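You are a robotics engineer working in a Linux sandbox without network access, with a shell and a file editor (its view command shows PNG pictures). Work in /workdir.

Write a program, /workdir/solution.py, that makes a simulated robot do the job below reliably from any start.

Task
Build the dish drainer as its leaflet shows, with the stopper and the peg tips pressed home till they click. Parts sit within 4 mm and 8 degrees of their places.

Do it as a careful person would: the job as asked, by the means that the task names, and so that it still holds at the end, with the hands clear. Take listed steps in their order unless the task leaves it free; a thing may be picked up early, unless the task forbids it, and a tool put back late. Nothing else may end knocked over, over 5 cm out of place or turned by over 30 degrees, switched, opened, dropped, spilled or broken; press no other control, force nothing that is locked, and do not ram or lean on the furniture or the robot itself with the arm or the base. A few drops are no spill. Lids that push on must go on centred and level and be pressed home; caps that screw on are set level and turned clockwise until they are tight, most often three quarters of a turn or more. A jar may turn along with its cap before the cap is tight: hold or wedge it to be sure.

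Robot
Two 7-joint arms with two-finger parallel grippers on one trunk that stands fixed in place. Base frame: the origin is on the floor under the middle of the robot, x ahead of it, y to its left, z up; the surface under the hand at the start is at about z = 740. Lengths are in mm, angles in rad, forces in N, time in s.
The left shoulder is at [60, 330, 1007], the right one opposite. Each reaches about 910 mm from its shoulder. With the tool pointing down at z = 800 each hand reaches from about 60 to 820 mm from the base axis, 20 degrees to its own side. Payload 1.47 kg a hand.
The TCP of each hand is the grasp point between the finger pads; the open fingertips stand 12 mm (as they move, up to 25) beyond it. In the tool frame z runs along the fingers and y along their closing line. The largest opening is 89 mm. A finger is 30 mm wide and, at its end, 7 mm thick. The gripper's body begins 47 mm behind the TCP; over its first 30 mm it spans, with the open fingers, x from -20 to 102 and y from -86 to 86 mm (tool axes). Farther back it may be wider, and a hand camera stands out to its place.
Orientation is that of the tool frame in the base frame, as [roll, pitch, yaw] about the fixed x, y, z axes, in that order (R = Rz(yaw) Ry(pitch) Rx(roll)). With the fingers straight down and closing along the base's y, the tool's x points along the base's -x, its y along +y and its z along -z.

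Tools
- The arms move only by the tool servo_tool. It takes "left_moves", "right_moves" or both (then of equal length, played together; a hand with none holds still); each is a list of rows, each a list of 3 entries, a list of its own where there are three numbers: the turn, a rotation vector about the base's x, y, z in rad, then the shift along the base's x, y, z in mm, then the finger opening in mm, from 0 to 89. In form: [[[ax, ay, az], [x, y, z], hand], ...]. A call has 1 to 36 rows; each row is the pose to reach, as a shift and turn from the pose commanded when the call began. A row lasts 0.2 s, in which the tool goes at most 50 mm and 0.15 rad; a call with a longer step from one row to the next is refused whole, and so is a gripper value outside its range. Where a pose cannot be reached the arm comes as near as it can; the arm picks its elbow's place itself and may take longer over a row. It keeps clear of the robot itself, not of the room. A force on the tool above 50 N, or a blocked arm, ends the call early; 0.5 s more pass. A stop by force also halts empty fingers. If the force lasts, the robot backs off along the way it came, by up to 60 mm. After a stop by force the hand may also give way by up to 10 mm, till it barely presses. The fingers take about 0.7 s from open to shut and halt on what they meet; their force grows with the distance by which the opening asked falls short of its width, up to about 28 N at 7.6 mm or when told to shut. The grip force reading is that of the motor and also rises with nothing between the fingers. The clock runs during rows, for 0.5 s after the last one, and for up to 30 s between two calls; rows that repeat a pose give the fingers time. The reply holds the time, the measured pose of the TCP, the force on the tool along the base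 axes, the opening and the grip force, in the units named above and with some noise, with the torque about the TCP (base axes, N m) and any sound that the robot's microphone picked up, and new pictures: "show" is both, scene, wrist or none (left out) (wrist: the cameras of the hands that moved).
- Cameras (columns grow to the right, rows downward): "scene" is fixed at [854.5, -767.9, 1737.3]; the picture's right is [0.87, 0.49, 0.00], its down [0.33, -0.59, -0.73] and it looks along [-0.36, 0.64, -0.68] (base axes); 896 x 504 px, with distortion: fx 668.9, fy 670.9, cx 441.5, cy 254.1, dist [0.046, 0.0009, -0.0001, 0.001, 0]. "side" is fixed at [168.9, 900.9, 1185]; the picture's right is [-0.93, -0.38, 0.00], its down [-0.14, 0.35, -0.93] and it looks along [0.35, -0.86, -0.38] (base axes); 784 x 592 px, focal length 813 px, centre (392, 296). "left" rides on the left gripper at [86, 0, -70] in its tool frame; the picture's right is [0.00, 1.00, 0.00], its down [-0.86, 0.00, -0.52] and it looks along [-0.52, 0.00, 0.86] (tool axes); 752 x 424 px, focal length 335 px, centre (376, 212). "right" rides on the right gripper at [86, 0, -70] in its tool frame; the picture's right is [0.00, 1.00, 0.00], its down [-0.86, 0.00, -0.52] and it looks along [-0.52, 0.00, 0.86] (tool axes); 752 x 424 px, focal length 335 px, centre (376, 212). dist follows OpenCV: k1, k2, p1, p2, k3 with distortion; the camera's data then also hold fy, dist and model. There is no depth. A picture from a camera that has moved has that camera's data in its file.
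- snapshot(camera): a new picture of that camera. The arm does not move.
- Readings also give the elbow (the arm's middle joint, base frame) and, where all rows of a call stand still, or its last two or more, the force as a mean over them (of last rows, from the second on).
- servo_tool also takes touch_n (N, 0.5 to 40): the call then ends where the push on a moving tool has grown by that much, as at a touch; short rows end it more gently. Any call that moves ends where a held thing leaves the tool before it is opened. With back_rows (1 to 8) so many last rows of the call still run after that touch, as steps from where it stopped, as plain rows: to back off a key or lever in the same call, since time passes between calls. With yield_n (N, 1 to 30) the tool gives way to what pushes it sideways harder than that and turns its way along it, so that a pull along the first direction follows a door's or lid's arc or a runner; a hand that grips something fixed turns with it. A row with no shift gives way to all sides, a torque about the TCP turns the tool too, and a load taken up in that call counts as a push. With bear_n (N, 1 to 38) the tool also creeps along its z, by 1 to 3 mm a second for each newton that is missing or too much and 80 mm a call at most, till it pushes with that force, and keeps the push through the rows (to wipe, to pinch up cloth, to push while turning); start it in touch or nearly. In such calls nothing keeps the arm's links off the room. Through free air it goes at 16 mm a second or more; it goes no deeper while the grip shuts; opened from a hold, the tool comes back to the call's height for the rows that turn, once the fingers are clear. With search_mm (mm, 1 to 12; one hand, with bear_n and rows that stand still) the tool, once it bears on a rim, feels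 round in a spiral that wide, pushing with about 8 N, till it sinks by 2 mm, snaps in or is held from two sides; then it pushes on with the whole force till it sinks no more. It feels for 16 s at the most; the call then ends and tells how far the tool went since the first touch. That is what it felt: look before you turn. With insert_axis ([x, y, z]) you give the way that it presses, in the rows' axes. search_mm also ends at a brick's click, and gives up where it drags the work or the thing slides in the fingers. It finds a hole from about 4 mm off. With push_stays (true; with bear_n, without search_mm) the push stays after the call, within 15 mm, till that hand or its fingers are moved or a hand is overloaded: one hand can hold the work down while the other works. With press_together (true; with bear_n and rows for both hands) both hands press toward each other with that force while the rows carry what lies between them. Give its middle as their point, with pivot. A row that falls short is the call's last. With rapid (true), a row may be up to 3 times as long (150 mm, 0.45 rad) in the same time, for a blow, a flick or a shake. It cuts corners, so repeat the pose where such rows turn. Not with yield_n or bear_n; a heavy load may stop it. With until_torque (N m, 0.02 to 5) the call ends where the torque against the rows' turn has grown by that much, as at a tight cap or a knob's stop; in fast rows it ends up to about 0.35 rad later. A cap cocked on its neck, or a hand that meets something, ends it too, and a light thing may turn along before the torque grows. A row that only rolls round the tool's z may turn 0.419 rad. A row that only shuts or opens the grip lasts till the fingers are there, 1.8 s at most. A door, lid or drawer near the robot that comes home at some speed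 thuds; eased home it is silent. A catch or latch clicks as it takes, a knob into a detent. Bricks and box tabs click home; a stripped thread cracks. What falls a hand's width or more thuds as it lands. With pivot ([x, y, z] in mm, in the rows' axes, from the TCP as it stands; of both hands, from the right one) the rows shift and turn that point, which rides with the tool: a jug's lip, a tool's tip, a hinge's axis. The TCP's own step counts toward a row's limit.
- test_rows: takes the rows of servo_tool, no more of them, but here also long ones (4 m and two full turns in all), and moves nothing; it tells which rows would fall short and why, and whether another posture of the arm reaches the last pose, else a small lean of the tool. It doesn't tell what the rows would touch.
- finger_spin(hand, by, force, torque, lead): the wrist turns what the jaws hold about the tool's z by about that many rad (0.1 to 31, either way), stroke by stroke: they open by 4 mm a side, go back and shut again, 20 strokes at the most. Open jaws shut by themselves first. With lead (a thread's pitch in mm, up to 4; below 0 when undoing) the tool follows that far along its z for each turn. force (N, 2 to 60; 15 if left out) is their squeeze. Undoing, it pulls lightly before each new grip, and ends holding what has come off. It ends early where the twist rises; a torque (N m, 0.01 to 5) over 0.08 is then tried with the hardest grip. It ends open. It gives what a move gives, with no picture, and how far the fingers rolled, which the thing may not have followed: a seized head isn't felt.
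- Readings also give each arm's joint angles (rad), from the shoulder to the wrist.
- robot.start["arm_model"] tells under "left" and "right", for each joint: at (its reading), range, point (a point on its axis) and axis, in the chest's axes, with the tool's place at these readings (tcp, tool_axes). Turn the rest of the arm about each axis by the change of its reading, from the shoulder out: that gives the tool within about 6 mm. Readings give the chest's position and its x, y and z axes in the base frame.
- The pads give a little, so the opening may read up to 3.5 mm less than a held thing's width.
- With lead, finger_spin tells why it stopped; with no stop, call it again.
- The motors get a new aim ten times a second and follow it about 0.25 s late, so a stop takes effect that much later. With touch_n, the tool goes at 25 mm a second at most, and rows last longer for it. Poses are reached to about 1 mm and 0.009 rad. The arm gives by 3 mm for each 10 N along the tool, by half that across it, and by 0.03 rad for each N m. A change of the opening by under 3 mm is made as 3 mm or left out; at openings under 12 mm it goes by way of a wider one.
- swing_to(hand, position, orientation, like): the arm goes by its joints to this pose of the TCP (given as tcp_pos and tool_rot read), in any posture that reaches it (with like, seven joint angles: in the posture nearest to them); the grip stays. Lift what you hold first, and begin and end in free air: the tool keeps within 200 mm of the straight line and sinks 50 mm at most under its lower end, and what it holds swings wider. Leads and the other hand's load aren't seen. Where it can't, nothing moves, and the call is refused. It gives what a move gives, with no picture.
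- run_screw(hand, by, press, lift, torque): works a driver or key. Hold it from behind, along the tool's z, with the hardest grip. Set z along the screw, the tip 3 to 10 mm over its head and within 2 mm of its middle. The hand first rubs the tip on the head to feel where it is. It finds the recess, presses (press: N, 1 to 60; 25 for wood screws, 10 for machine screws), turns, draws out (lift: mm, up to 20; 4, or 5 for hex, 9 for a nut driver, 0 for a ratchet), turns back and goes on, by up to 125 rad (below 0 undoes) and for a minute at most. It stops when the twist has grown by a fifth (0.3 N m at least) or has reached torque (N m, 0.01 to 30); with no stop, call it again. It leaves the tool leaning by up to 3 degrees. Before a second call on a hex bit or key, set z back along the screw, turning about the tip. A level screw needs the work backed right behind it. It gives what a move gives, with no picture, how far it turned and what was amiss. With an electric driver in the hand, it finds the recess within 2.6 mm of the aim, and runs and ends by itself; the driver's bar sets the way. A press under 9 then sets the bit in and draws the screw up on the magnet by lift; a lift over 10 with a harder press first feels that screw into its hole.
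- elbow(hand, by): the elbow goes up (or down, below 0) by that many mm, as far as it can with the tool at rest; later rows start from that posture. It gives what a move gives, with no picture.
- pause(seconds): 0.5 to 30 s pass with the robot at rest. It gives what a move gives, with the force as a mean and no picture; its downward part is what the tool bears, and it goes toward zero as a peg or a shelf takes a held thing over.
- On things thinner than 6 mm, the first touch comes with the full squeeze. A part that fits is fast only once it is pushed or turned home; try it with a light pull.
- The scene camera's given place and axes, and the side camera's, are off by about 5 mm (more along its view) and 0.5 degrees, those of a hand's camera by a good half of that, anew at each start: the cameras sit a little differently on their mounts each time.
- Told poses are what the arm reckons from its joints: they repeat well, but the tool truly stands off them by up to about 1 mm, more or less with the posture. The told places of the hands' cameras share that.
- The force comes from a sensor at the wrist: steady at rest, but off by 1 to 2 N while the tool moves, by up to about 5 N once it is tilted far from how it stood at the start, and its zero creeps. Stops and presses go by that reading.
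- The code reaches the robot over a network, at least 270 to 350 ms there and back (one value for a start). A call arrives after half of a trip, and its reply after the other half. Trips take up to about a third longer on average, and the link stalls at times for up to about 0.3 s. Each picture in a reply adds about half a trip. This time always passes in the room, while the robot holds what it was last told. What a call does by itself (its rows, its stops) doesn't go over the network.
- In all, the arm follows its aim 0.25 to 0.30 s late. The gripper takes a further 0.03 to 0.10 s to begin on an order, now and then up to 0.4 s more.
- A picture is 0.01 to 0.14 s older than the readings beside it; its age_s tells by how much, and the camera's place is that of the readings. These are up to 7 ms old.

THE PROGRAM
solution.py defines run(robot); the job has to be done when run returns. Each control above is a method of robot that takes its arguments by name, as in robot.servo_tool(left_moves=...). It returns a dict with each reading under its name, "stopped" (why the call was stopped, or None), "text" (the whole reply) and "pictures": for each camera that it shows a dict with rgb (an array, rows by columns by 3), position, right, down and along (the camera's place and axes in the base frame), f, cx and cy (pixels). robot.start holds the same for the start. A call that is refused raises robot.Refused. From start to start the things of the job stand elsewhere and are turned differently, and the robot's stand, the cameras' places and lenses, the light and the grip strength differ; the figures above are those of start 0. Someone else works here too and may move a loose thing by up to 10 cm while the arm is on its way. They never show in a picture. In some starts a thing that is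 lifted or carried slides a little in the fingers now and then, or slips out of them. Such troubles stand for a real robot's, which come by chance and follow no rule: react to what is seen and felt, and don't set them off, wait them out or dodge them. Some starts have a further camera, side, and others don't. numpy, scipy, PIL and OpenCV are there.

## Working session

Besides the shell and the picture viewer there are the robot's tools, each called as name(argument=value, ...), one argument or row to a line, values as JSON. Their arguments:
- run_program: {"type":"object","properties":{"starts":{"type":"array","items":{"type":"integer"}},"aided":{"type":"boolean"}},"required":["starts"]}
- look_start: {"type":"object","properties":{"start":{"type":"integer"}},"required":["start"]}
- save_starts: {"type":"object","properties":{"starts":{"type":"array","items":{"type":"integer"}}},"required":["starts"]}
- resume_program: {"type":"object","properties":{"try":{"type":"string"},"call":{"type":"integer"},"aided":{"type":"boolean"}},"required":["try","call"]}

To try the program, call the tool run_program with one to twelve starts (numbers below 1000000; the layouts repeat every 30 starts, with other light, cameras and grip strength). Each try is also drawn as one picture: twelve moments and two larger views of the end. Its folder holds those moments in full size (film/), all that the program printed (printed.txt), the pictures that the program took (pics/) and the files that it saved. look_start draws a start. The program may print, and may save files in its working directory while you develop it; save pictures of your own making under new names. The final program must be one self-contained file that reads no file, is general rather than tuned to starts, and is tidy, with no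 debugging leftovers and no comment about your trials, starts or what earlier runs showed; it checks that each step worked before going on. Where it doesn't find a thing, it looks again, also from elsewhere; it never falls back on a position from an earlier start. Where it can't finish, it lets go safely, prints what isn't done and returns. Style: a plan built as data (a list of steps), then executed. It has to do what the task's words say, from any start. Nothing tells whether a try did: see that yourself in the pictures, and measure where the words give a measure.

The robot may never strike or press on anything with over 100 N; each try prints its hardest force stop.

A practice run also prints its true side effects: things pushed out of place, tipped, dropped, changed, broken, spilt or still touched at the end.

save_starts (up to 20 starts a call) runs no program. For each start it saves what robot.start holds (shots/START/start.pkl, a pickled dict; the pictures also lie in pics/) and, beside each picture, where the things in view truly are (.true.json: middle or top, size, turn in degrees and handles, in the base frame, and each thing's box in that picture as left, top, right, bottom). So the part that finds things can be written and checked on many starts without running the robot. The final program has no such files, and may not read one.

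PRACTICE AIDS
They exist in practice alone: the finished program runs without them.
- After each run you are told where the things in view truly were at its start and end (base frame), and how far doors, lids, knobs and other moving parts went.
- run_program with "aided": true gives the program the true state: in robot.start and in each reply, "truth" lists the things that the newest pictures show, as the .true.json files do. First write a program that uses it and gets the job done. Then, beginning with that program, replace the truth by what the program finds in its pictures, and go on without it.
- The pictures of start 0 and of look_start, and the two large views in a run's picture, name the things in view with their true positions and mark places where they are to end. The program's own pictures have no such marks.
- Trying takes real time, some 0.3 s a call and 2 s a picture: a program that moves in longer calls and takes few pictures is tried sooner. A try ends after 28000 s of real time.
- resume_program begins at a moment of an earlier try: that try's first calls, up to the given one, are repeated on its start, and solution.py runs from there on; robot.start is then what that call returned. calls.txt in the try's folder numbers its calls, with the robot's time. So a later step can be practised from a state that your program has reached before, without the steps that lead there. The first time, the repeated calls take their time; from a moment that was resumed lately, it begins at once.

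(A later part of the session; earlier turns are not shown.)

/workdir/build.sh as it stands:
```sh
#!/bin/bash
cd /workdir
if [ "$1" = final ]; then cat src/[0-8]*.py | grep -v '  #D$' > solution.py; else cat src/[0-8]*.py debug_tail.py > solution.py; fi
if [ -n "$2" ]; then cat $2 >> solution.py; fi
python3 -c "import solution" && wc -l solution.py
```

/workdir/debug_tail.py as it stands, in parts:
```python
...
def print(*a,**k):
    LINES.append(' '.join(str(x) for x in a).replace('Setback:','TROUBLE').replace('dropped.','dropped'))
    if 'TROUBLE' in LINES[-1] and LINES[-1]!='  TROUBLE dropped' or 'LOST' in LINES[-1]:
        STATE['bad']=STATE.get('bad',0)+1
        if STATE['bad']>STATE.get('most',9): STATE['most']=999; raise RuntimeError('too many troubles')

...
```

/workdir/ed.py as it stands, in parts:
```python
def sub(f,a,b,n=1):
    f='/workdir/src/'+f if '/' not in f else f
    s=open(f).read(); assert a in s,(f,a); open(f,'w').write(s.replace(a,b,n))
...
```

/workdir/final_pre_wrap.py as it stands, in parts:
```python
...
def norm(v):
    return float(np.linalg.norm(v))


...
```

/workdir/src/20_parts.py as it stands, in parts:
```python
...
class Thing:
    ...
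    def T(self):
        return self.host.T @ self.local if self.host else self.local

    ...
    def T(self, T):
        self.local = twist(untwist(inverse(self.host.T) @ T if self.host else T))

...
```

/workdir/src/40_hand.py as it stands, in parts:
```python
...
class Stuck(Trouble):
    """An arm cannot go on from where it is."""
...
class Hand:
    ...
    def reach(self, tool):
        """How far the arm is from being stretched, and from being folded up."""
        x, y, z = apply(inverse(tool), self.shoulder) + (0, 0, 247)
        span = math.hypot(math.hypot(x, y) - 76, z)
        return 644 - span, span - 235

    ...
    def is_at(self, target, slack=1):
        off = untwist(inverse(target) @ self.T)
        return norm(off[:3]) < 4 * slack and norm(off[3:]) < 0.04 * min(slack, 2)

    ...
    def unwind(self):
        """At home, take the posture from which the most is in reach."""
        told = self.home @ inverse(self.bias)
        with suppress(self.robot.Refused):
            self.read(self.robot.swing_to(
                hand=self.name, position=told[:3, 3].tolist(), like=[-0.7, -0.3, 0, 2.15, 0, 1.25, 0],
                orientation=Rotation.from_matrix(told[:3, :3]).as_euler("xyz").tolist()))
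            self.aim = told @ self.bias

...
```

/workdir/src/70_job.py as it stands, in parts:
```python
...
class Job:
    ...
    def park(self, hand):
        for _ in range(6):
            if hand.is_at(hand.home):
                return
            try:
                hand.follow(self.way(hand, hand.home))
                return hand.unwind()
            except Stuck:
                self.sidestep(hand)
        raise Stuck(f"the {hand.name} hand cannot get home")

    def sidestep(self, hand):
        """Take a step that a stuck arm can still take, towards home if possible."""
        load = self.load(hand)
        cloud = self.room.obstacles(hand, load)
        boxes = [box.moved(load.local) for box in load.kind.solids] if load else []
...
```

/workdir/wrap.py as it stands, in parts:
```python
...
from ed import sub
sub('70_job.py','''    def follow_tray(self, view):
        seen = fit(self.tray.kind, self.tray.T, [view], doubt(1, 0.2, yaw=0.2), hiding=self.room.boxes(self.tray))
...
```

```bash
cd /workdir && cat src/60_room.py; cat t40.py
```

```text
# ---------------------------------------------------------------- what stands where, and the ways between

WORK_AREA = (170, -540), (970, 570)
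STOCK = [(RAIL, 2), (HOLDER, 1), (HOOP_RACK, 1), (PEG_BLOCK, 1), (STOPPER, 1), (TIP, 3)]


def doubt(across, height=0.3, lean=0.0, yaw=0.0):
    """The doubt about a standing thing's pose, from mm and degrees."""
    return np.array([across, across, height, lean * DEG, lean * DEG, yaw * DEG])


def level(T):
    """The pose stood upright."""
    return upright(*T[:3, 3], yaw_of(T))


class Room:
    """The known things, the hands' poses that went badly, and the berths: where loose parts stood on the table."""

    def __init__(self):
        self.tray, self.things, self.shunned, self.berths = None, [], [], []

    def boxes(self, *without):
        return [box for thing in self.things if thing not in without for box in thing.boxes()]

    def cloud(self, *without):
        return np.vstack([apply(thing.T, thing.kind.skin) for thing in self.things if thing not in without])

    def obstacles(self, hand, load):
        return np.vstack([self.cloud(load)] + [box.skin(25) for box in hand.other.boxes()])

    def all(self, kind):
        return [thing for thing in self.things if thing.kind is kind]

    def is_vacant(self, kind, T, *without, give=1.5):
        points = apply(T, kind.skin[::1 + len(kind.skin) // 400])
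        return (kind.bottom(T) > TABLE_Z - 1 - give
                and all(box.distance(points).min() > -give for box in self.boxes(*without)))

    def refresh(self, thing, views, sigma, frame=None):
        """Measure a thing anew about where it was, and give the fit."""
        sigma = sigma * (1, 1, 1, 1, 1, bool(thing.kind.folds) or frame is not None)
        found = fit(thing.kind, thing.T, views, sigma, frame, self.boxes(thing))
        if found.proves(thing.kind):
            thing.T = found.T
        return found

    def carried_by(self, host):
        return [thing for thing in self.things if thing.host is host]

    def sightings(self, kind, survey, yaws, without, leniency):
        """Yields the poses at which the survey shows a thing of this kind that is not known yet, the clearest first."""
        sigma, hiding = doubt(3, 0, yaw=2 if kind.folds else 0), self.boxes(*without)
        likely = (T for _, T in islice(survey.search(kind, yaws=yaws), 80) if self.is_vacant(kind, T, *without))
        for _ in range(4):
            fits = [fit(kind, T, survey.views, sigma, hiding=hiding) for T in islice(likely, 6)]
            for found in sorted(fits, key=Fit.merit, reverse=True):
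                if found.proves(kind, leniency) and self.is_vacant(kind, found.T, *without):
                    yield found.T

    def locate(self, thing, survey, yaws=None, leniency=1.0):
        """Find a thing in a survey; a rack counts only if its parts are seen in it. Tells whether it was found."""
        kind, parts = thing.kind, self.carried_by(thing)

        def fullness(T):
            hiding = [box.moved(T) for box in kind.solids]
            return np.mean([fit(part.kind, T @ part.local, survey.views, doubt(1, lean=1), hiding=hiding).support
                            for part in parts])

        for T in self.sightings(kind, survey, yaws, [thing] + parts, leniency):
            if kind in RACKED and parts:
                score, T = max(((fullness(T @ half), T @ half) for half in kind.turns()), key=lambda pair: pair[0])
                if score < 0.3:
                    continue
            thing.T = T
            return True
        return False

    def settle(self, thing, views, guesses, spread):
        """The best fit of a part that may lie any way, from guesses that are off by about spread."""
        kind, hiding = thing.kind, self.boxes(thing)
        sigma = np.r_[np.ones(3), np.full(3, 2 / kind.size) * (1, 1, bool(kind.folds))]
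        for share, keep in ((1, 6), (0.6, 3), (0.25, 1)):
            fits = [fit(kind, T, views, share * spread * sigma, T @ kind.middle, hiding) for T in guesses]
            fits = sorted((f for f in fits if self.is_vacant(kind, f.T, thing, *self.all(LEAFLET), give=1 + spread)),
                          key=Fit.gain, reverse=True)[:keep]
            guesses = [f.T for f in fits]
        return fits[0] if fits else Fit(thing.T)

    def hunches(self, kind, views, middle):
        """Yields lists of poses at which the views may show a fallen part, the lowest attitudes first."""
        if kind is HOOP:
            yield Survey(views, middle[:2] - 330, middle[:2] + 330).wires(hoop_wire(17, 6), self.boxes())
        rests = kind.rests()
        searches = [(views, rests[:3] + [pose()])]
        searches += [([view], [raised(rest, lift) for rest in rests])
                     for lift in (0, 30) for view in views[:2] if kind is not HOOP]
        for group, poses in searches:
            survey = Survey(group, middle[:2] - 250, middle[:2] + 250)
            hints = [hint for T in poses for hint in islice(survey.search(kind, T), 3)
                     if self.is_vacant(kind, hint[1], give=7)]
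            yield [T for _, T in sorted(hints, key=lambda hint: -hint[0])[:16]]

    def discover(self, thing, views, middle):
        """The best fit that the views give of a part that may lie anywhere about a point."""
        best = self.settle(thing, views, [thing.T], 5)
        for guesses in self.hunches(thing.kind, views, middle):
            if best.merit() > 0.6:
                break
            best = max(best, self.settle(thing, views, guesses, 5), key=Fit.gain)
            print("   tier", len(guesses), xyy(best.T @ thing.kind.middle), round(best.support, 2), best.count)  #D
        return best

    def revise(self, views, middle):
        """Bring what stands around a point up to date."""
        survey = Survey(views, middle[:2] - 330, middle[:2] + 330)
        for thing in self.things:
            if not thing.host and thing.stands() and norm(thing.T[:3, 3] - middle) < 250:
                if self.refresh(thing, views, doubt(1.5, yaw=0.7)).disproves(thing.kind):
                    yaws = yaw_of(thing.T) + np.arange(-35, 35) * DEG if thing.kind.folds == 1 else None
                    self.locate(thing, survey, yaws)

    def spot(self, kind, survey, yaws=None, leniency=1.0):
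        """Add one more thing of a kind, if the survey shows it."""
        thing = Thing(kind, pose())
        family = [thing] + [Thing(k, local, thing) for k, local in RACKED.get(kind, ())]
        self.things += family
        if self.locate(thing, survey, yaws, leniency):
            self.berths += [thing.T[:3, 3]] if kind.grasps else []
            return thing
        del self.things[-len(family):]
        return None

    def strain(self, hand, tool, lift):
        """What it costs the arm to be at this pose and to rise from it."""
        (far, near), (far_up, near_up) = hand.reach(tool), hand.reach(raised(tool, lift))
        ease, spin = min(far, near, far_up, near_up), abs(hand.spin(tool))
        if ease < -3 or min(far, near) < 0 or spin > 130 * DEG:
            return math.inf
        shunned = sum(5 for other, T in self.shunned
                      if other is hand and norm(untwist(inverse(T) @ tool) / (40, 40, 40, 0.5, 0.5, 0.5)) < 1)
        across = max(0, -hand.side * tool[1, 3] - 60) / 100
        stretched = max(0, 40 - ease) / 15 + max(0, -hand.reach(raised(tool, lift + 90))[0]) / 30
        return (spin / 1.3) ** 2 + stretched + across + shunned

    def skirtings(self, start, end):
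        """Ways between two points, first those that keep off the tray, where a fallen part is hard to get at."""
        start, end = apply(inverse(self.tray.T), [start, end])
        hazards = (post(180, 110, 0, 2 * end[2]), 8), (post(28, 54, 0, 2 * end[2], *SEAT), 24)
        ways = [[start, *corners, (end[0], side * (110 + wide), end[2]), end]
                for wide, side, n in product((35, 15), (1, -1), range(3))
                for corners in permutations(oblong(215, 110 + wide, end[2]), n)]

        def cost(way):
            points = np.linspace(way[:-1], way[1:], 40)
            risk = sum(weight * np.clip(1 - box.distance(points) / 30, 0, 1).mean(axis=0) for box, weight in hazards)
            return np.linalg.norm(np.diff(way, axis=0), axis=1) @ (1 + risk)

        return [apply(self.tray.T, way) for way in sorted([[start, end]] + ways, key=cost)]

    def crossings(self, hand, start, end, load):
        """Yields level ways from one pose to another, the best first."""
        line = hand.poses([end], 5, start)[0]
        for points in self.skirtings(start[:3, 3], end[:3, 3])[:12] if load and load.kind.small else ():
            run = np.cumsum(np.linalg.norm(np.diff(points, axis=0), axis=1))
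            yield [pose(point, line[int(far / (run[-1] + 1) * len(line))][:3, :3])
                   for point, far in zip(points[1:-1], run)] + [end]
        yield [end]
        for pull in (80, 160, -80):
            yield [shift(x=-pull) @ line[len(line) // 2], end]

    def route(self, hand, start, target, opening, load=None, held=None):
        """Waypoints from start to target: up, across and down, as low as is safe. held is the load's pose in hand."""
        cloud, boxes = self.obstacles(hand, load), [box.moved(held) for box in load.kind.solids] if load else []

        def free(start, way, least):
            ease = min(0, *hand.reach(start)) - 3
            return all(min(hand.reach(T)) >= ease and hand.clearance(T, opening, cloud, boxes) >= least
                       for leg in hand.poses(way, 20 if least >= 10 else 7, start) for T in leg)

        def climb(T, height):
            least = min(10, hand.clearance(T, opening, cloud, boxes) - 1.5)
            for aside in [np.zeros(3), *circle(40, 0, n=8), *circle(90, 0, n=8)]:
                low = shift(*aside) @ T
                way = [low, hand.within_reach(raised(low, height - T[2, 3]))]
                if free(T, way, least) and hand.clearance(way[1], opening, cloud, boxes) >= 20:
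                    return way
            return None

        def lowered(way):
            """A small part bounces far, so it is kept low till the last leg."""
            for drop in (100, 75, 50, 25) if load and load.kind.small else ():
                low = [raised(T, -drop) for T in way[1:-1]] + way[-2:-1]
                if len(low) > 2 and low[0][2, 3] > way[0][2, 3] - 3 and free(way[0], low, 15):
                    return way[:1] + low + way[-1:]
            return way

        base = max(T[2, 3] + max(0, TABLE_Z + 60 - lowest(boxes + finger_boxes(opening), T)) for T in (start, target))
        for height in base + np.arange(0, 260, 25):
            up, down = climb(start, height), climb(target, height)
            for across in self.crossings(hand, up[1], down[1], load) if up and down else ():
                if free(up[1], across, 20):
                    way = [start] + lowered(up + across) + [down[0], target]
                    return [b for a, b in zip(way, way[1:]) if not np.allclose(a, b, atol=1e-3)]
        raise Stuck(f"there is no free way for the {hand.name} hand")


import glob,re,sys,numpy as np
rows=[]
for d in sorted(glob.glob('runs/0[34]*')):
    try: L=open(d+'/out.txt').read().split('\n')
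    except: continue
    if int(d[5:8])<int(sys.argv[1]): continue
    cur=None; rest={}; af={}; aud={}; touch={}
    for l in L:
        m=re.match(r'hoop (\d) in',l)
        if m: cur=int(m[1]); af[cur]=0
        elif l and l[0]!=' ': cur=None
        if cur and 'afresh' in l and 'fit' not in l: af[cur]=1
        if cur and l.startswith('  rests'): rest[cur]=[float(x) for x in re.findall(r'-?\d+\.\d*',l)]
        if cur and l.startswith('  touch at'): touch[cur]=[float(x) for x in re.findall(r'-?\d+\.\d*',l)]
        m=re.match(r'  audit hoop (\d) in \S+ \d+ \[(.*)\]',l)
        if m: aud[int(m[1])]=[float(x) for x in m[2].split()]
    if len(aud)==6 and len(rest)==6:
        print(d[5:], ' '.join('%5.1f>%4.1f%s'%(rest[k][3],aud[k][3],'a' if af[k] else ' ') for k in range(1,7)))
        rows+=[(rest[k][3],aud[k][3],af[k],aud[k][1]) for k in range(1,7)]
rows=np.array(rows); a=np.abs(rows[:,1])
print(len(a),np.histogram(a,[0,.5,1,1.5,2,2.5,3,3.5,4,4.5,5,9]))
```

```bash
cd /workdir && cp -r src src_bak_050 && cat > solution.py <<'EOF'
import numpy as np, math
def run(robot):
    s = robot.start
    print(s["left_tcp_pos"], s["left_joint angles"], s["left_elbow"])
    r = robot.swing_to(hand="left", position=[310.5, 545, 1017], like=[-0.7, -0.3, 0, 2.15, 0, 1.25, 0], orientation=[math.pi, 0, -math.pi + math.radians(40)])
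    print(r["text"][:900])
EOF
sed -n 1,5p runs/050_start85/calls.txt | cut -c1-150; sed -n 600,604p runs/050_start85/calls.txt | cut -c1-120
```

```text
1 6.4 s servo_tool
2 7.7 s swing_to
3 14.1 s servo_tool
4 15.6 s swing_to
5 16.0 s test_rows
600 1247.8 s servo_tool
601 1249.9 s servo_tool
602 1251.4 s servo_tool
603 1251.8 s test_rows
604 1254.4 s servo_tool
```

resume_program(
  try="050_start85",
  call=602,
)

```text
start 85: the program ran to its end; ended at 1258 s after 1 calls; force stops 0; side effects: dry wall1 is still touched; picture: runs/051_start85/film.png
truly, at the start (base frame, mm): bamboo rail middle [475.0, 247.0, 750.0], turned -100.0 degrees; bamboo rail middle [505.0, -66.0, 750.0], turned -84.0 degrees; plate hoop middle [588.0, 360.0, 794.0], turned -7.0 degrees; plate hoop middle [624.0, 356.0, 794.0], turned -7.0 degrees; plate hoop middle [659.0, 351.0, 794.0], turned -7.0 degrees; plate hoop middle [695.0, 347.0, 794.0], turned -7.0 degrees; plate hoop middle [731.0, 342.0, 794.0], turned -7.0 degrees; plate hoop middle [767.0, 338.0, 794.0], turned -7.0 degrees; glass peg middle [743.0, -283.0, 801.0], turned 91.0 degrees; glass peg middle [698.0, -284.0, 801.0], turned 91.0 degrees; glass peg middle [653.0, -284.0, 801.0], turned 91.0 degrees; cream cutlery holder middle [684.0, -186.0, 790.0], turned -71.0 degrees; divider middle [787.0, -283.0, 800.0], turned -89.0 degrees; divider middle [832.0, -282.0, 800.0], turned -89.0 degrees; peg tip middle [896.0, -133.0, 750.0], turned -41.0 degrees; peg tip middle [515.0, 114.0, 750.0], turned 94.0 degrees
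truly, at the end (base frame, mm): bamboo rail middle [701.0, 132.0, 755.0], turned -90.0 degrees; bamboo rail middle [601.0, 133.0, 755.0], turned -90.0 degrees; plate hoop middle [652.0, 204.0, 795.0], turned -90.0 degrees; plate hoop middle [652.0, 176.0, 795.0], turned -90.0 degrees; plate hoop middle [652.0, 146.0, 795.0], turned -90.0 degrees; plate hoop middle [651.0, 60.0, 795.0], turned -90.0 degrees; plate hoop middle [651.0, 117.0, 795.0], turned -90.0 degrees; plate hoop middle [651.0, 89.0, 795.0], turned -91.0 degrees; glass peg middle [742.0, -283.0, 801.0], turned 91.0 degrees; glass peg middle [697.0, -284.0, 801.0], turned 91.0 degrees; glass peg middle [652.0, -284.0, 801.0], turned 91.0 degrees; cream cutlery holder middle [694.0, -76.0, 795.0], turned -91.0 degrees; divider middle [712.0, -76.0, 805.0], turned -91.0 degrees; divider middle [445.0, 1.0, 864.0], turned -174.0 degrees; peg tip middle [896.0, -133.0, 750.0], turned -41.0 degrees; peg tip middle [515.0, 114.0, 750.0], turned 94.0 degrees
[382.5, 497.1, 1039.8] [-3.014, 0.162, 2.491, 1.948, -3.075, -1.035, 2.683] [57.9, 362.0, 1303.1]
t: 1258.1
left_tcp_pos: [309.9, 544.9, 1016.6]
left_tool_rot: [3.138, -0.004, -2.443]
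left_ft_force: [0.0, -0.1, -0.3]
left_wrist_torque: [0.0, -0.01, 0.01]
left_opening: 60.3
left_finger_force: 0.1
left_joint angles: [0.7, -1.096, -0.897, 2.295, -0.773, 1.689, -2.374]
left_elbow: [-102.0, 519.1, 1170.1]
right_tcp_pos: [437.2, -34.2, 913.3]
right_tool_rot: [-2.506, -0.401, -0.052]
right_ft_force: [1.2, 0.6, -1.1]
right_wrist_torque: [0.03, 0.07, 0.09]
right_opening: 2.9
right_finger_force: 25.3
right_joint angles: [0.288, -0.131, 0.408, 2.524, 1.491, 0.265, -0.756]
right_elbow: [63.1, -307.1, 1304.0]
chest position: [0.0, 0.1, 1007.1]
chest axes: [[1.0, 0.0, 0.0], [0.0, 1.0, 0.0], [0.0, 0.0, 1.0]]
```

```bash
cd /workdir && cat > e.py <<'EOF'
from ed import *
sub('70_job.py', '''            except Stuck:
                self.sidestep(hand)
        raise Stuck(f"the {hand.name} hand cannot get home")
''', '''            except Stuck:
                off = hand.T[:3, 3] - hand.home[:3, 3]
                if norm(off) < 130 and off[2] > -10:
                    hand.unwind()
                if not hand.is_at(hand.home):
                    self.sidestep(hand)
        raise Stuck(f"the {hand.name} hand cannot get home")
''')
sub('40_hand.py', '''"""At home, take the posture from which the most is in reach."""''', '''"""At home or close by, swing into the home posture, from which the most is in reach."""''')
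EOF
python3 e.py && ./build.sh final && python3 chk.py 2>&1 | head -20; awk 'length>120' solution.py | wc -l; cat src/00_head.py src/50_plan.py; grep -n '#' solution.py | cut -c1-150
```

```text
2280 solution.py
undefined k top
undefined y top
undefined x top
undefined p top
undefined wall top
undefined z top
undefined s top
undefined axis top
undefined dx top
undefined u top
unused local x lathe
unused local y lathe
unused local step skin
unused local over rough_grasps
unused local half_x block
unused local half_y block
unused local corner block
unused local half_x walls
unused local half_y walls
unused local thick walls
0
"""Builds the dish drainer in the order of its leaflet.

The hand cameras find the parts by matching edge models, and are themselves calibrated
on the tray. PLAN lists the steps. For each, a grasp is chosen that is in reach and clear
of everything, the part is picked up, measured in the fingers together with its place,
pushed home by feel, and looked at once more. Lengths are in mm, angles in rad, forces in N.
"""
import copy
import math
from contextlib import suppress
from dataclasses import dataclass, field, replace
from functools import cached_property
from itertools import islice, permutations, product

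import cv2
import numpy as np
from scipy import fft, ndimage
from scipy.spatial import KDTree
from scipy.spatial.transform import Rotation

TABLE_Z = 740.0
DEG = math.pi / 180


# ---------------------------------------------------------------- the plan

@dataclass(eq=False)
class Step:
    """Put a part at its place on the tray. It meets its seat entry above that; on lists the steps it rests on."""
    words: str
    kind: Kind
    place: np.ndarray
    entry: float
    on: tuple = ()
    press: float = 12.0
    clicks: bool = False


STOPPER_STEP = Step("stopper in the drain", STOPPER, upright(*DRAIN, 5.5), 4.7, press=30, clicks=True)
RAIL_STEPS = tuple(Step(f"rail {k + 1} on its pins", RAIL, upright(RAIL_X, y, FLOOR), 14)
                   for k, y in enumerate((RAIL_Y, -RAIL_Y)))
HOOP_STEPS = tuple(Step(f"hoop {k + 1} in the rails", HOOP, upright(RAIL_X + x, 0, FLOOR, math.pi / 2), 20, RAIL_STEPS)
                   for k, x in enumerate(HOLES))
HOLDER_STEP = Step("cutlery holder in its seat", HOLDER, upright(*SEAT, FLOOR, math.pi / 2), 9.5)
DIVIDER_STEPS = tuple(Step(f"divider {k + 1} in the holder", DIVIDER,
                           HOLDER_STEP.place @ upright(x, 0, 4.3, math.pi / 2), 96, (HOLDER_STEP,))
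                      for k, x in enumerate((18, -18)))
PEG_STEPS = tuple(Step(f"peg {k + 1} in its socket", PEG, upright(*p, FLOOR), 23) for k, p in enumerate(SOCKETS))
TIP_STEPS = tuple(Step(f"tip {k + 1} on its peg", TIP, peg.place @ shift(z=102), 13, (peg,), press=30, clicks=True)
                  for k, peg in enumerate(PEG_STEPS))

PLAN = [STOPPER_STEP, *RAIL_STEPS, *HOOP_STEPS, HOLDER_STEP, *DIVIDER_STEPS, *PEG_STEPS, *TIP_STEPS]


25:# ---------------------------------------------------------------- geometry
174:# ---------------------------------------------------------------- the hand's shape
211:# ---------------------------------------------------------------- the things
570:# ---------------------------------------------------------------- vision
941:# ---------------------------------------------------------------- the hands
1159:# ---------------------------------------------------------------- the plan
1189:# ---------------------------------------------------------------- what stands where, and the ways between
1395:# ---------------------------------------------------------------- which hand takes a part, and how
1642:# ---------------------------------------------------------------- the job
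1644:OVERVIEWS = (400, 370, 400, 31), (400, 150, 400, 31), (700, 130, 430, 51), (700, 340, 430, 51)  # x, y, distance, tilt
```

```bash
cd /workdir && grep -n -i 'trial\|\btry \|tries\|run [0-9]\|start [0-9]\|truth\|open(\|NOTES\|xyy\|debug\|pickle' solution.py | cut -c1-140; grep -c 'print(' solution.py; grep -n 'print(' solution.py | cut -c1-140; cat src/10_geometry.py src/20_parts.py | grep -v '  #D$'
```

```text
781:        tries = np.vstack([best, best + spread * sigma * random.standard_normal((count, 6))])
782:        score = -0.006 * ((tries / sigma) ** 2).sum(axis=1)
784:            pixels = np.float32(uv) + (np.float32(tries) @ np.float32(J).reshape(-1, 6).T).reshape(len(tries), -1, 2)
790:        best = tries[score.argmax()]
6
1901:                print(f"  Setback: the {thing.kind.name} is nowhere to be seen.")
1948:            print(f"  Setback: {trouble}.")
1959:            print(step.words)
1966:                print(f"  Setback: there is no {step.kind.name} that can be taken.")
2275:        print(f"Stopped: {trouble}.")
2280:    print(f"Not done: {'; '.join(undone)}." if undone else "The dish drainer is built.")
# ---------------------------------------------------------------- geometry

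AHEAD, SIDEWAYS, UP = np.eye(3)


def pose(position=(0, 0, 0), rotation=None):
    """A rigid motion as a 4 x 4 matrix."""
    T = np.eye(4)
    T[:3, 3] = position
    if rotation is not None:
        T[:3, :3] = rotation
    return T


def turn(x=0.0, y=0.0, z=0.0):
    """The pose that turns by a rotation vector."""
    return pose(rotation=Rotation.from_rotvec([x, y, z]).as_matrix())


def shift(x=0.0, y=0.0, z=0.0):
    return pose((x, y, z))


def upright(x, y, z, yaw=0.0):
    return shift(x, y, z) @ turn(z=yaw)


def inverse(T):
    return pose(-T[:3, :3].T @ T[:3, 3], T[:3, :3].T)


def apply(T, points):
    return np.asarray(points, float) @ T[:3, :3].T + T[:3, 3]


def rotvec(T):
    return Rotation.from_matrix(T[:3, :3]).as_rotvec()


def twist(six):
    """The pose of a shift and a rotation vector."""
    return shift(*six[:3]) @ turn(*six[3:])


def untwist(T):
    return np.r_[T[:3, 3], rotvec(T)]


def yaw_of(T):
    return math.atan2(T[1, 0], T[0, 0])


def lean_of(T):
    return math.acos(min(1.0, max(-1.0, T[2, 2])))


def norm(v):
    return float(np.linalg.norm(v))


def unit(v):
    return v / np.maximum(np.linalg.norm(v, axis=-1, keepdims=True), 1e-9)


def wrap(angle, period=2 * math.pi):
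    return (angle + period / 2) % period - period / 2


def triads(triangles):
    """For each triangle, the axes of a frame that is fixed to it."""
    along = unit(triangles[:, 1] - triangles[:, 0])
    normal = unit(np.cross(along, triangles[:, 2] - triangles[:, 0]))
    return np.stack([along, np.cross(normal, along), normal], axis=-1)


def sides(triangles):
    return np.linalg.norm(triangles - np.roll(triangles, 1, axis=1), axis=-1)


def circle(radius, z, x=0.0, y=0.0, n=24):
    a = np.arange(n) * 2 * math.pi / n
    return np.c_[x + radius * np.cos(a), y + radius * np.sin(a), np.full(n, float(z))]


def oblong(half_x, half_y, z, corner=0.0, x=0.0, y=0.0):
    """A level rectangle with round corners, anticlockwise from above."""
    points = []
    for k, (sx, sy) in enumerate([(1, 1), (-1, 1), (-1, -1), (1, -1)]):
        for a in (np.linspace(0, 1, 5) if corner else [0.5]):
            a = (k + a) * math.pi / 2
            points.append([x + sx * (half_x - corner) + corner * math.cos(a),
                           y + sy * (half_y - corner) + corner * math.sin(a), z])
    return np.array(points, float)


def lathe(profile, x=0.0, y=0.0):
    return np.vstack([circle(r, z, x, y) for r, z in profile])


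class Box:
    """A solid box, for clearances and for what hides what."""

    def __init__(self, T, half):
        self.T, self.half = T, np.asarray(half, float)

    @staticmethod
    def between(low, high):
        low, high = np.asarray(low, float), np.asarray(high, float)
        return Box(pose((low + high) / 2), np.abs(high - low) / 2)

    @staticmethod
    def along(a, b, half):
        """A square bar from one point to another."""
        way = unit(b - a)
        axis = unit(np.cross(UP, way) + (1e-6, 0, 0))
        return Box(shift(*(a + b) / 2) @ turn(*axis * math.acos(way[2])), (half, half, norm(b - a) / 2))

    def moved(self, T):
        return Box(T @ self.T, self.half)

    def local(self, points):
        return (points - self.T[:3, 3]) @ self.T[:3, :3]

    def distance(self, points):
        """Signed distance of each point from the surface."""
        d = np.abs(self.local(points)) - self.half
        return np.linalg.norm(np.maximum(d, 0), axis=-1) + np.minimum(d.max(axis=-1), 0)

    def hides(self, eye, points, margin=0.0):
        """Which of the points have this box between them and the eye."""
        start = self.local(eye)
        ray = self.local(points) - start
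        ray[np.abs(ray) < 1e-9] = 1e-9
        a, b = (-self.half - margin - start) / ray, (self.half + margin - start) / ray
        enter, leave = np.minimum(a, b).max(axis=-1), np.maximum(a, b).min(axis=-1)
        return (enter < leave) & (leave > 0) & (enter < 1 - (2 + 2 * margin) / np.linalg.norm(ray, axis=-1))

    def skin(self, step):
        """Points spread over the surface."""
        axes = [np.linspace(-h, h, max(2, math.ceil(2 * h / step) + 1)) for h in self.half]
        grid = np.stack(np.meshgrid(*axes), -1).reshape(-1, 3)
        return apply(self.T, grid[(np.abs(grid) > self.half - 1e-6).any(axis=1)])


def lowest(boxes, T):
    """The height of the lowest corner of boxes that ride on a pose."""
    return min(box.T[2, 3] - np.abs(box.T[2, :3]) @ box.half for box in (box.moved(T) for box in boxes))


# ---------------------------------------------------------------- the hand's shape

PAD_HALF = 15.0
FINGERS_DOWN = turn(x=math.pi)


def fingertip(opening):
    """How far the fingertips stand beyond the TCP; they swing on 55 mm links."""
    return math.sqrt(55 ** 2 - (opening / 2 - 9) ** 2) - 30


def tilt_of(tool):
    """By how many degrees the fingers are tilted from straight down; the camera side rises with the tilt."""
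    return math.degrees(math.atan2(tool[2, 0], -tool[2, 2]))


def finger_boxes(opening):
    tip, side = fingertip(opening), opening / 2
    boxes = []
    for s in (-1, 1):
        boxes += [Box.between((-PAD_HALF, s * side, tip - 38), (PAD_HALF, s * (side + 7), tip)),
                  Box.between((-PAD_HALF, s * (side + 6), tip - 42), (PAD_HALF, s * (side + 13), tip - 7)),
                  Box.between((-PAD_HALF, s * (side + 2), -50), (PAD_HALF, s * (side + 19), tip - 36))]
    return boxes


def body_boxes(opening):
    tip, side = fingertip(opening), opening / 2
    boxes = [Box.between((-24, -54, -100), (31, 54, -47)), Box.between((-40, -52, -165), (40, 52, -100)),
             Box.between((-58, -20, -124), (-30, 20, -84)), Box.between((35, -8, -126), (88, 8, -88)),
             Box.between((74, -15, -101), (111, 15, -63)), Box.between((-55, -55, -300), (55, 55, -165))]
    for s in (-1, 1):
        boxes += [Box.between((-9, s * side, -88), (9, s * (side + 32), tip - 46)),
                  Box.between((-9, s * side, -88), (9, s * (0.8 * side + 54), 1.8 * tip - 80))]
    return boxes


# ---------------------------------------------------------------- the things

@dataclass
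class Edge:
    """An edge that a camera can see.

    style is "outline" (of convex pieces), "rim" (an anticlockwise loop on a face that looks
    towards facing), "line" (an open rim) or "wire". looks lists colours, each with +1 where
    the inside has more of it than the outside and -1 where it has less.
    """
    style: str
    pieces: list
    looks: tuple
    trust: float = 1.0
    radius: float = 0.0
    sunk: bool = False
    facing: tuple = (0, 0, 1)


@dataclass
class Grasp:
    """The tool's pose on a part. A usual grasp comes and goes along the part's axis, any other along the fingers.

    In a rough grasp the part may twist as the jaws close.
    """
    tool: np.ndarray
    width: float
    opening: float
    cost: float
    usual: bool = True
    rough: bool = False

    def backed(self, by):
        return shift(z=by) @ self.tool if self.usual else self.tool @ shift(z=-by)


@dataclass
class Span:
    """Where a part can be pinched however it lies: along axis, or across it for a rod.

    The fingertips go depth past point; below 0 that is a shallow pinch, for want of room.
    The edges of a plate can also be pinched somewhat askew.
    """
    point: tuple
    axis: tuple
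    width: float
    depth: float
    rod: bool = False
    edges: bool = False

    def frames(self, T):
        """Yields the ways to pinch a part at this pose: a frame with y along the closing line, width and depth."""
        for side in (1, -1):
            axis = side * T[:3, :3] @ self.axis
            closing = np.cross(UP, axis) if self.rod else axis
            if norm(closing[:2]) < (0.3 if self.rod else 0.5):
                continue
            closing = unit(closing)
            faces = [np.cross(closing, axis)] if self.rod else [f for f in T[:3, :3].T if abs(f @ closing) < 0.5]
            top = max(faces + [-face for face in faces], key=lambda face: face[2])
            frame, roll = pose(apply(T, self.point), np.c_[np.cross(closing, top), closing, top]), math.asin(closing[2])
            for askew in (0, roll / 2, roll) if self.edges and abs(roll) > 4 * DEG else [0]:
                if abs(askew) < 28 * DEG:
                    yield (frame @ turn(x=-askew), self.width * math.cos(askew),
                           self.depth + self.width / 2 * abs(math.sin(askew)))


@dataclass(eq=False)
class Kind:
    """A kind of thing; its frame stands in the middle of its foot.

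    folds is its symmetry about z, 0 if round; a reversible thing is the same upside down.
    proof is the share of its edges that must be seen.
    """
    name: str
    edges: list
    solids: list
    folds: int
    grasps: list = field(default_factory=list)
    proof: float = 0.45
    reversible: bool = False
    spans: list = field(default_factory=list)

    def __post_init__(self):
        self.skin = np.vstack([box.T[:3, 3] for box in self.solids] + [box.skin(8) for box in self.solids])
        self.height = self.skin[:, 2].max()
        self.middle = shift(z=self.height / 2)
        self.flip = self.middle @ turn(y=math.pi) @ inverse(self.middle)
        self.size = np.ptp(self.skin, axis=0).max()
        self.small = self.size < 30

    def turns(self):
        n = self.folds or 24
        return [turn(z=2 * math.pi * k / n) for k in range(n)]

    def bottom(self, T):
        return min(apply(T, piece)[:, 2].min() - edge.radius for edge in self.edges for piece in edge.pieces)

    def lift(self, grasp):
        """How far the hand draws back to clear the thing, or rises to draw it out of its rack."""
        ends = apply(grasp.tool, [(x, 0, fingertip(grasp.width)) for x in (-PAD_HALF, PAD_HALF)])
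        return max(self.height - ends[:, 2].min() + 10, 34) if grasp.usual else 40

    def odd_grasps(self, T, tilts=(0, 15, -15, 30, -30, 45, -40, 60), depths=(0, 5), spares=(13, 7)):
        """Grasps from above of a thing at any pose, clear of the table and of the thing itself."""
        grasps = []
        ways = [(span, *way) for span in self.spans for way in span.frames(T)]
        for (span, frame, width, depth), deeper, spare in product(ways, depths, spares):
            cost = (1 + norm(span.point - self.middle[:3, 3]) / 40 + 3 * abs(frame[2, 1]) + (13 - spare) / 2
                    + (depth - span.depth - deeper) / 3 + max(0, -span.depth))
            for grasp in pinches(-depth - deeper, width, spare, tilts if span.depth > 0 else [0], cost=cost):
                tool = frame @ grasp.tool
                sunk = TABLE_Z + 0.3 - lowest(finger_boxes(width) + finger_boxes(grasp.opening), tool)
                tool = shift(z=max(sunk, 0)) @ tool
                own = apply(inverse(tool) @ T, self.skin)
                shut = width * (1.42 if span.rod else 1) + 3
                if (sunk < 1.5 and -50 < tilt_of(tool) < 75 and lowest(body_boxes(grasp.opening), tool) > TABLE_Z + 4
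                        and all(box.distance(own).min() > 0 for box in finger_boxes(shut) + body_boxes(shut))):
                    grasps.append(replace(grasp, tool=inverse(T) @ tool, cost=grasp.cost + slant(tilt_of(tool)) / 3,
                                          usual=False))
        return grasps

    def rough_grasps(self, T):
        """Grasps of a small thing from all sides, whichever way it lies."""
        width, outline, grasps = min(span.width for span in self.spans), np.vstack(self.edges[0].pieces), []
        for heading, floor, spare in product(np.arange(0, 360, 15) * DEG, (2, 6), (10, 5)):
            frame = upright(*(T @ self.middle)[:2, 3], self.bottom(T), heading)
            across = apply(inverse(frame) @ T, outline)[:, 1]
            over = inverse(T) @ frame @ shift(y=(across.min() + across.max()) / 2)
            grasps += [replace(grasp, tool=over @ grasp.tool, usual=False, rough=True)
                       for grasp in pinches(floor, width, np.ptp(across) + spare - width, (0, 25, 45),
                                            cost=floor + 10 - spare)]
        return grasps

    def laid_flat(self, T):
        """The nearest pose in which the thing stands or lies square on a level floor."""
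        up = T[2, :3]
        axes = np.eye(3) if self.folds else np.array([UP, unit(up * (1, 1, 0))])
        axis = axes[np.abs(axes @ up).argmax()]
        swing = Rotation.align_vectors([up], [axis * np.sign(axis @ up)])[0]
        return T @ self.middle @ pose(rotation=swing.as_matrix()) @ inverse(self.middle)

    def rests(self):
        """Poses on the floor in many attitudes, the lowest first."""
        rests = []
        for lean in np.linspace(0, math.pi / 2, 5) if self.reversible else np.linspace(0, math.pi, 9):
            ways = max(1, 2 * round(4 * math.sin(lean))) if self.folds else 1
            for k in range(ways):
                T = turn(y=lean) @ turn(z=k * math.pi / ways)
                rests.append(shift(z=-self.bottom(T)) @ T)
        return sorted(rests, key=lambda T: (T @ self.middle)[2, 3])


BRIGHT, DARK = (("light", 1),), (("light", -1),)
TEAL, RED, WOOD = (("teal", 1),), (("red", 1),), (("wood", 1),)
PALE = (("light", 1), ("wood", -1), ("light", -0.5))


def block(half_x, half_y, low, high, corner=0.0):
    return np.vstack([oblong(half_x, half_y, z, corner) for z in (low, high)])


def post(half_x, half_y, low, high, x=0.0, y=0.0):
    return Box.between((x - half_x, y - half_y, low), (x + half_x, y + half_y, high))


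def walls(half_x, half_y, thick, high):
    return ([post(thick / 2, half_y, 0, high, x=s * (half_x - thick / 2)) for s in (-1, 1)]
            + [post(half_x, thick / 2, 0, high, y=s * (half_y - thick / 2)) for s in (-1, 1)])


def slant(tilt):
    """The cost of a tilt of the tool."""
    return tilt / 20 if tilt > 0 else -tilt / 10


def pinches(floor, width, spare, tilts, x=0.0, heading=0.0, cost=0.0):
    """Grasps about the upright line at x, with the fingers' lowest corner at height floor."""
    grasps = []
    for tilt in tilts:
        side = math.copysign(1, tilt)
        corner = (x - side * (PAD_HALF - 13 * min(abs(tilt) / 45, 1)), 0, floor)
        tool = (turn(z=heading) @ shift(*corner) @ turn(y=-tilt * DEG) @ FINGERS_DOWN
                @ shift(side * PAD_HALF, 0, -fingertip(width)))
        grasps.append(Grasp(tool, width, width + spare, cost + slant(tilt)))
    return grasps


def hoop_wire(on_arch, on_leg=1):
    """Points along the middle of a hoop's wire."""
    a, leg = np.linspace(0, math.pi, on_arch), np.linspace((50, 0, 3), (50, 0, 55.3), on_leg, endpoint=False)
    return np.vstack([leg, np.c_[50 * np.cos(a), 0 * a, 55.3 + 42.3 * np.sin(a)], leg[::-1] * (-1, 1, 1)])


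def wire_boxes(points, radius):
    return [Box(shift(*(a + b) / 2) @ turn(y=-math.atan2(b[2] - a[2], b[0] - a[0])),
                (norm(b - a) / 2 + 1, radius, radius + 0.5)) for a, b in zip(points, points[1:])]


def printed(points):
    """Points of the leaflet, given across it and up its slope."""
    return np.array([(u, v * math.cos(60 * DEG), v * math.sin(60 * DEG)) for u, v in points])


FLOOR = 4.8
RAIL_X, RAIL_Y, PIN_X = -67.5, 50.0, 96.0
HOLES = [(k - 2.5) * 29.0 for k in range(6)]
SOCKETS = [(74.5, y) for y in (72.0, 0.0, -72.0)]
DRAIN, SEAT = (140.6, -62.0), (140.5, 42.0)
PINS = [(RAIL_X + x, y) for x in (-PIN_X, PIN_X) for y in (-RAIL_Y, RAIL_Y)]
TILTS = (0, 10, 20, 30, 40, 50, -12, -25)

TRAY = Kind(
    "tray",
    [Edge("outline", [block(180, 110.3, 0, 20.5, 8)], DARK, trust=0.3)]
    + [Edge("outline", [lathe([(4.1, 5), (4.1, 16), (3.3, 18)], *p)], BRIGHT) for p in PINS]
    + [Edge("rim", [circle(6.25, 25.6, *p)], DARK) for p in SOCKETS]
    + [Edge("rim", [circle(10.65, 26.7, *p)], BRIGHT, trust=0.5) for p in SOCKETS]
    + [Edge("rim", [circle(8.95, 10.2, *DRAIN)], DARK), Edge("rim", [circle(13.1, 10.2, *DRAIN)], BRIGHT, trust=0.5),
       Edge("rim", [oblong(32, 57.8, 13.5, 0, *SEAT)], BRIGHT, trust=0.3)],
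    walls(180, 110, 5, 21) + [post(180, 110, 0, FLOOR), post(13, 13, 0, 10, *DRAIN)]
    + [wall.moved(shift(*SEAT)) for wall in walls(32, 58, 3.4, 13)]
    + [post(4, 4, 0, 19, *p) for p in PINS] + [post(10.5, 10.5, 0, 27, *p) for p in SOCKETS],
    folds=1)

STOPPER = Kind(
    "stopper",
    [Edge("outline", [lathe([(8, 0), (8.7, 5.5)]), lathe([(13, 5.5), (13, 8.6)]),
                      lathe([(7, 8.6), (7, 22), (5.6, 23.4)])], RED)],
    [post(13, 13, 0, 8.6), post(7, 7, 0, 23.4)],
    folds=0, grasps=pinches(10.5, 14, 14, TILTS),
    spans=[Span((0, 0, z), UP, 14, 4, rod=True) for z in (15, 20)] + [Span((0, 0, 7), UP, 26, 7, rod=True)])

RAIL = Kind(
    "rail",
    [Edge("outline", [block(105, 10, 0, 20)], WOOD, trust=0.4)]
    + [Edge("rim", [circle(4.3 if abs(x) == PIN_X else 3.5, 10 + 10 * s, x)[::s]], DARK, facing=(0, 0, s))
       for x in (-PIN_X, *HOLES, PIN_X) for s in (1, -1)],
    [post(105, 10, 0, 20)],
    folds=2, reversible=True,
    grasps=sum((pinches(4, 20, 14, (0, 15, 30, -15), x=x, cost=abs(x) / 15) for x in (0, -30, 30)), []),
    spans=[Span((x, 0, 10), axis, 20, 6) for x in (-75, -50, 0, 50, 75) for axis in (SIDEWAYS, UP)]
    + [Span((x, 0, 10), axis, 20, -7) for x in (-30, 0, 30) for axis in (SIDEWAYS, UP)])

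HOOP = Kind(
    "hoop",
    [Edge("wire", [hoop_wire(25)], PALE, radius=3.05)]
    + [Edge("line", [s * circle(1.9, 0, 50)[np.arange(-4, 5)]], PALE, facing=(s, 0, 0)) for s in (-1, 1)],
    wire_boxes(hoop_wire(7), 3),
    folds=2, grasps=pinches(69, 6, 8, (0, 15, 30), x=36), proof=0.4,
    spans=[Span((x, 0, z), axis, 6, 2.2, rod=axis is UP) for x in (-50, 50) for z in (16, 38) for axis in (UP, AHEAD)]
    + [Span((0, 0, 97), AHEAD, 6, 2.2, rod=True)])

HOLDER = Kind(
    "holder",
    [Edge("outline", [np.vstack([block(54, 28, 0, 99.8, 4), oblong(53.4, 27.4, 100.4, 3.4)])], PALE, trust=0.5),
     Edge("rim", [oblong(51.5, 25.3, 100, 2.7)], DARK)]
    + [Edge("rim", [circle(1.75, 2 + 2 * s, x + dx, y, n=12)[::s]], DARK, sunk=s > 0, facing=(0, 0, s))
       for x in (-35.3, 0, 35.3) for dx in (-5, 5) for y in (-11.3, 0, 11.3) for s in (1, -1)],
    walls(54, 28, 2.7, 100),
    folds=2, grasps=pinches(70, 56, 18, TILTS)
    + pinches(78, 2.7, 14, (0, 20, 30, 40, 50), heading=math.pi / 2, cost=3.0), proof=0.4,
    spans=[Span((x, 0, z), SIDEWAYS, 56, 8) for x in (-38, 38) for z in (18, 50, 82)]
    + [Span((x, y, 92), AHEAD, 2.7, 5) for x in (-52.65, 52.65) for y in (-8, 8)])
for wall_pinch in HOLDER.grasps[len(TILTS):]:
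    wall_pinch.tool = shift(x=52.65) @ wall_pinch.tool

DIVIDER = Kind(
    "divider",
    [Edge("outline", [block(24, 1.5, 0, 112)], TEAL)],
    [post(24, 1.5, 0, 112)],
    folds=2, reversible=True,
    grasps=pinches(90, 3, 13, (0, 15, -12)) + pinches(99, 48, 12, (0, 10, 20, 30, 40), heading=math.pi / 2, cost=2.0),
    spans=[Span((0, 0, z), AHEAD, 48, 1.1, edges=True) for z in (16, 36, 56, 76, 96)]
    + [Span((x, 0, z), SIDEWAYS, 3, 4) for x in (-14, 14) for z in (16, 96)])

PEG = Kind(
    "peg",
    [Edge("outline", [lathe([(5, 0), (6, 1), (6, 102)]), lathe([(4.5, 102), (4.5, 114), (3.6, 115)])],
          (("wood", 1), ("light", 1), ("light", -0.5)))],
    [post(6, 6, 0, 115)],
    folds=0, grasps=pinches(70, 12, 14, TILTS), proof=0.4,
    spans=[Span((0, 0, z), UP, 12, 5, rod=True) for z in (0, 14, 35, 60, 85, 105)])

TIP = Kind(
    "tip",
    [Edge("outline", [lathe([(9, 0), (9, 15.3), (7.8, 18.5), (5.3, 20.2), (1, 21)])], TEAL),
     Edge("rim", [circle(4.6, 0)[::-1]], DARK, facing=-UP)],
    [post(9, 9, 0, 21)],
    folds=0, grasps=pinches(3, 18, 14, TILTS) + pinches(9.5, 18, 14, TILTS, cost=6.0),
    spans=[Span((0, 0, z), UP, 18, 7, rod=True) for z in (8, 13)])

RACK_HOLES = [36 * (k - 2.5) for k in range(6)]
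HOOP_RACK = Kind(
    "hoop rack",
    [Edge("outline", [block(105, 10, 0, 20) + (0, y, 0) for y in (-50, 50)] + [block(105, 45, 0, 4)], WOOD, trust=0.4)]
    + [Edge("rim", [oblong(105, 10, 20, y=y)], WOOD + BRIGHT, trust=0.4) for y in (-50, 50)]
    + [Edge("rim", [circle(3.5, 20, x, y, n=12)], DARK) for x in RACK_HOLES for y in (-50, 50)],
    [post(105, 10, 0, 20, y=-50), post(105, 10, 0, 20, y=50), post(105, 60, 0, 5)],
    folds=2)

BLOCK_HOLES, BLOCK_SLOTS = (-90, -45, 0), (44, 89)
PEG_BLOCK = Kind(
    "peg block",
    [Edge("outline", [block(113, 35, 0, 25)], WOOD), Edge("rim", [oblong(113, 35, 25)], WOOD + BRIGHT, trust=0.5)]
    + [Edge("rim", [circle(6.3, 25, x)], DARK, trust=0.5) for x in BLOCK_HOLES],
    [post(113, 35, 0, 25)],
    folds=2)

LEAFLET_FACE = (0, -math.sin(60 * DEG), math.cos(60 * DEG))
LEAFLET = Kind(
    "leaflet",
    [Edge("rim", [printed(p)], DARK, facing=LEAFLET_FACE)
     for p in ([(45, 17.5), (157, 17.5), (157, 86), (45, 86)],
               [(-197.5, 222), (-129.5, 196), (-106.5, 225), (-171.5, 248)])]
    + [Edge("line", [printed([(-165.5, 52), (-68.5, 18), (-35.5, 55)])], DARK, facing=LEAFLET_FACE)]
    + [Edge("line", [printed([(u, 131), (u + 70, 107), (u + 90, 135)])], DARK, facing=LEAFLET_FACE)
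       for u in (-196.5, -95.5, 5.5, 106)],
    [Box(turn(x=60 * DEG) @ shift(0, 150, -4), (212, 158, 6)), post(150, 75, 0, 110, y=140),
     post(212, 100, 0, 4, y=100)],
    folds=1, proof=0.4)

RACKED = {
    HOOP_RACK: [(HOOP, upright(x, 0, 4, math.pi / 2)) for x in RACK_HOLES],
    PEG_BLOCK: [(PEG, upright(x, 0, 4)) for x in BLOCK_HOLES]
    + [(DIVIDER, upright(x, 0, 4, math.pi / 2)) for x in BLOCK_SLOTS],
}


class Thing:
    """A thing in the room. It moves along with its host: a rack, the tray, another part or a hand."""

    def __init__(self, kind, T, host=None):
        self.kind, self.host, self.pushes = kind, host, 0
        self.T = T

    @property
    def T(self):
        return self.host.T @ self.local if self.host else self.local

    @T.setter
    def T(self, T):
        self.local = twist(untwist(inverse(self.host.T) @ T if self.host else T))

    def attach(self, host):
        T, self.host = self.T, host
        self.T = T

    def stands(self):
        return lean_of(self.T) < (15 if self.kind.small else 5) * DEG

    def middle(self):
        return (self.T @ self.kind.middle)[:3, 3]

    def boxes(self):
        T = self.T
        return [b.moved(T) for b in self.kind.solids]
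```

```bash
cd /workdir && sed -i 's/\btries\b/samples/g' src/30_vision.py && grep -n 'samples' src/30_vision.py | awk '{print length($0)-4": "$0}' | cut -c1-170
```

```text
67: 92:            for _, X, _, _ in self.samples(thing.kind, thing.T, []):
39: 139:    def samples(self, kind, T, hiding):
70: 205:        for looks, X, normals, trust in view.samples(kind, T, hiding):
95: 212:        samples = np.vstack([best, best + spread * sigma * random.standard_normal((count, 6))])
61: 213:        score = -0.006 * ((samples / sigma) ** 2).sum(axis=1)
121: 215:            pixels = np.float32(uv) + (np.float32(samples) @ np.float32(J).reshape(-1, 6).T).reshape(len(samples), -1, 2)
38: 221:        best = samples[score.argmax()]
76: 238:            for looks, X, normals, trust in view.samples(kind, now, hiding):
```

```bash
cd /workdir && sed -i '212,221s/\bsamples\b/draws/g' src/30_vision.py && sed -n 200,224p src/30_vision.py && ./build.sh final && awk 'length>120' solution.py | wc -l && cp solution.py final_v2.py && md5sum solution.py
```

```text
def rough_twist(kind, T, views, sigma, frame, hiding):
    """The twist, among many drawn within sigma, that lays the model best on the pictures' edges."""
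    sets = []
    for view in views:
        for looks, X, normals, trust in view.samples(kind, T, hiding):
            few = slice(None, None, 1 + len(X) // 150)
            X, normals = X[few], normals[few]
            sets.append((view, looks, view.project(X)[0], motion_slopes(view.slopes(X), X, frame), normals, trust[few]))
    best, random = np.zeros(6), np.random.default_rng(0)
    total = sum(s[5].sum() for s in sets)
    for spread, blur, count in ((1.2, 2.5, 1500), (0.5, 2.5, 400), (0.3, 1.2, 400), (0.12, 1.2, 300)) if sets else ():
        draws = np.vstack([best, best + spread * sigma * random.standard_normal((count, 6))])
        score = -0.006 * ((draws / sigma) ** 2).sum(axis=1)
        for view, looks, uv, J, normals, trust in sets:
            pixels = np.float32(uv) + (np.float32(draws) @ np.float32(J).reshape(-1, 6).T).reshape(len(draws), -1, 2)
            match = 0
            for colour, sign in looks:
                growth = view.gradient(colour, blur, pixels) * np.float32(-sign * normals)
                match = np.maximum(match, growth[..., 0] + growth[..., 1])
            score += match ** 2 @ trust / total
        best = draws[score.argmax()]
    return best


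2280 solution.py
0
9789b641d3e8352d101fafee798a795a  solution.py
```

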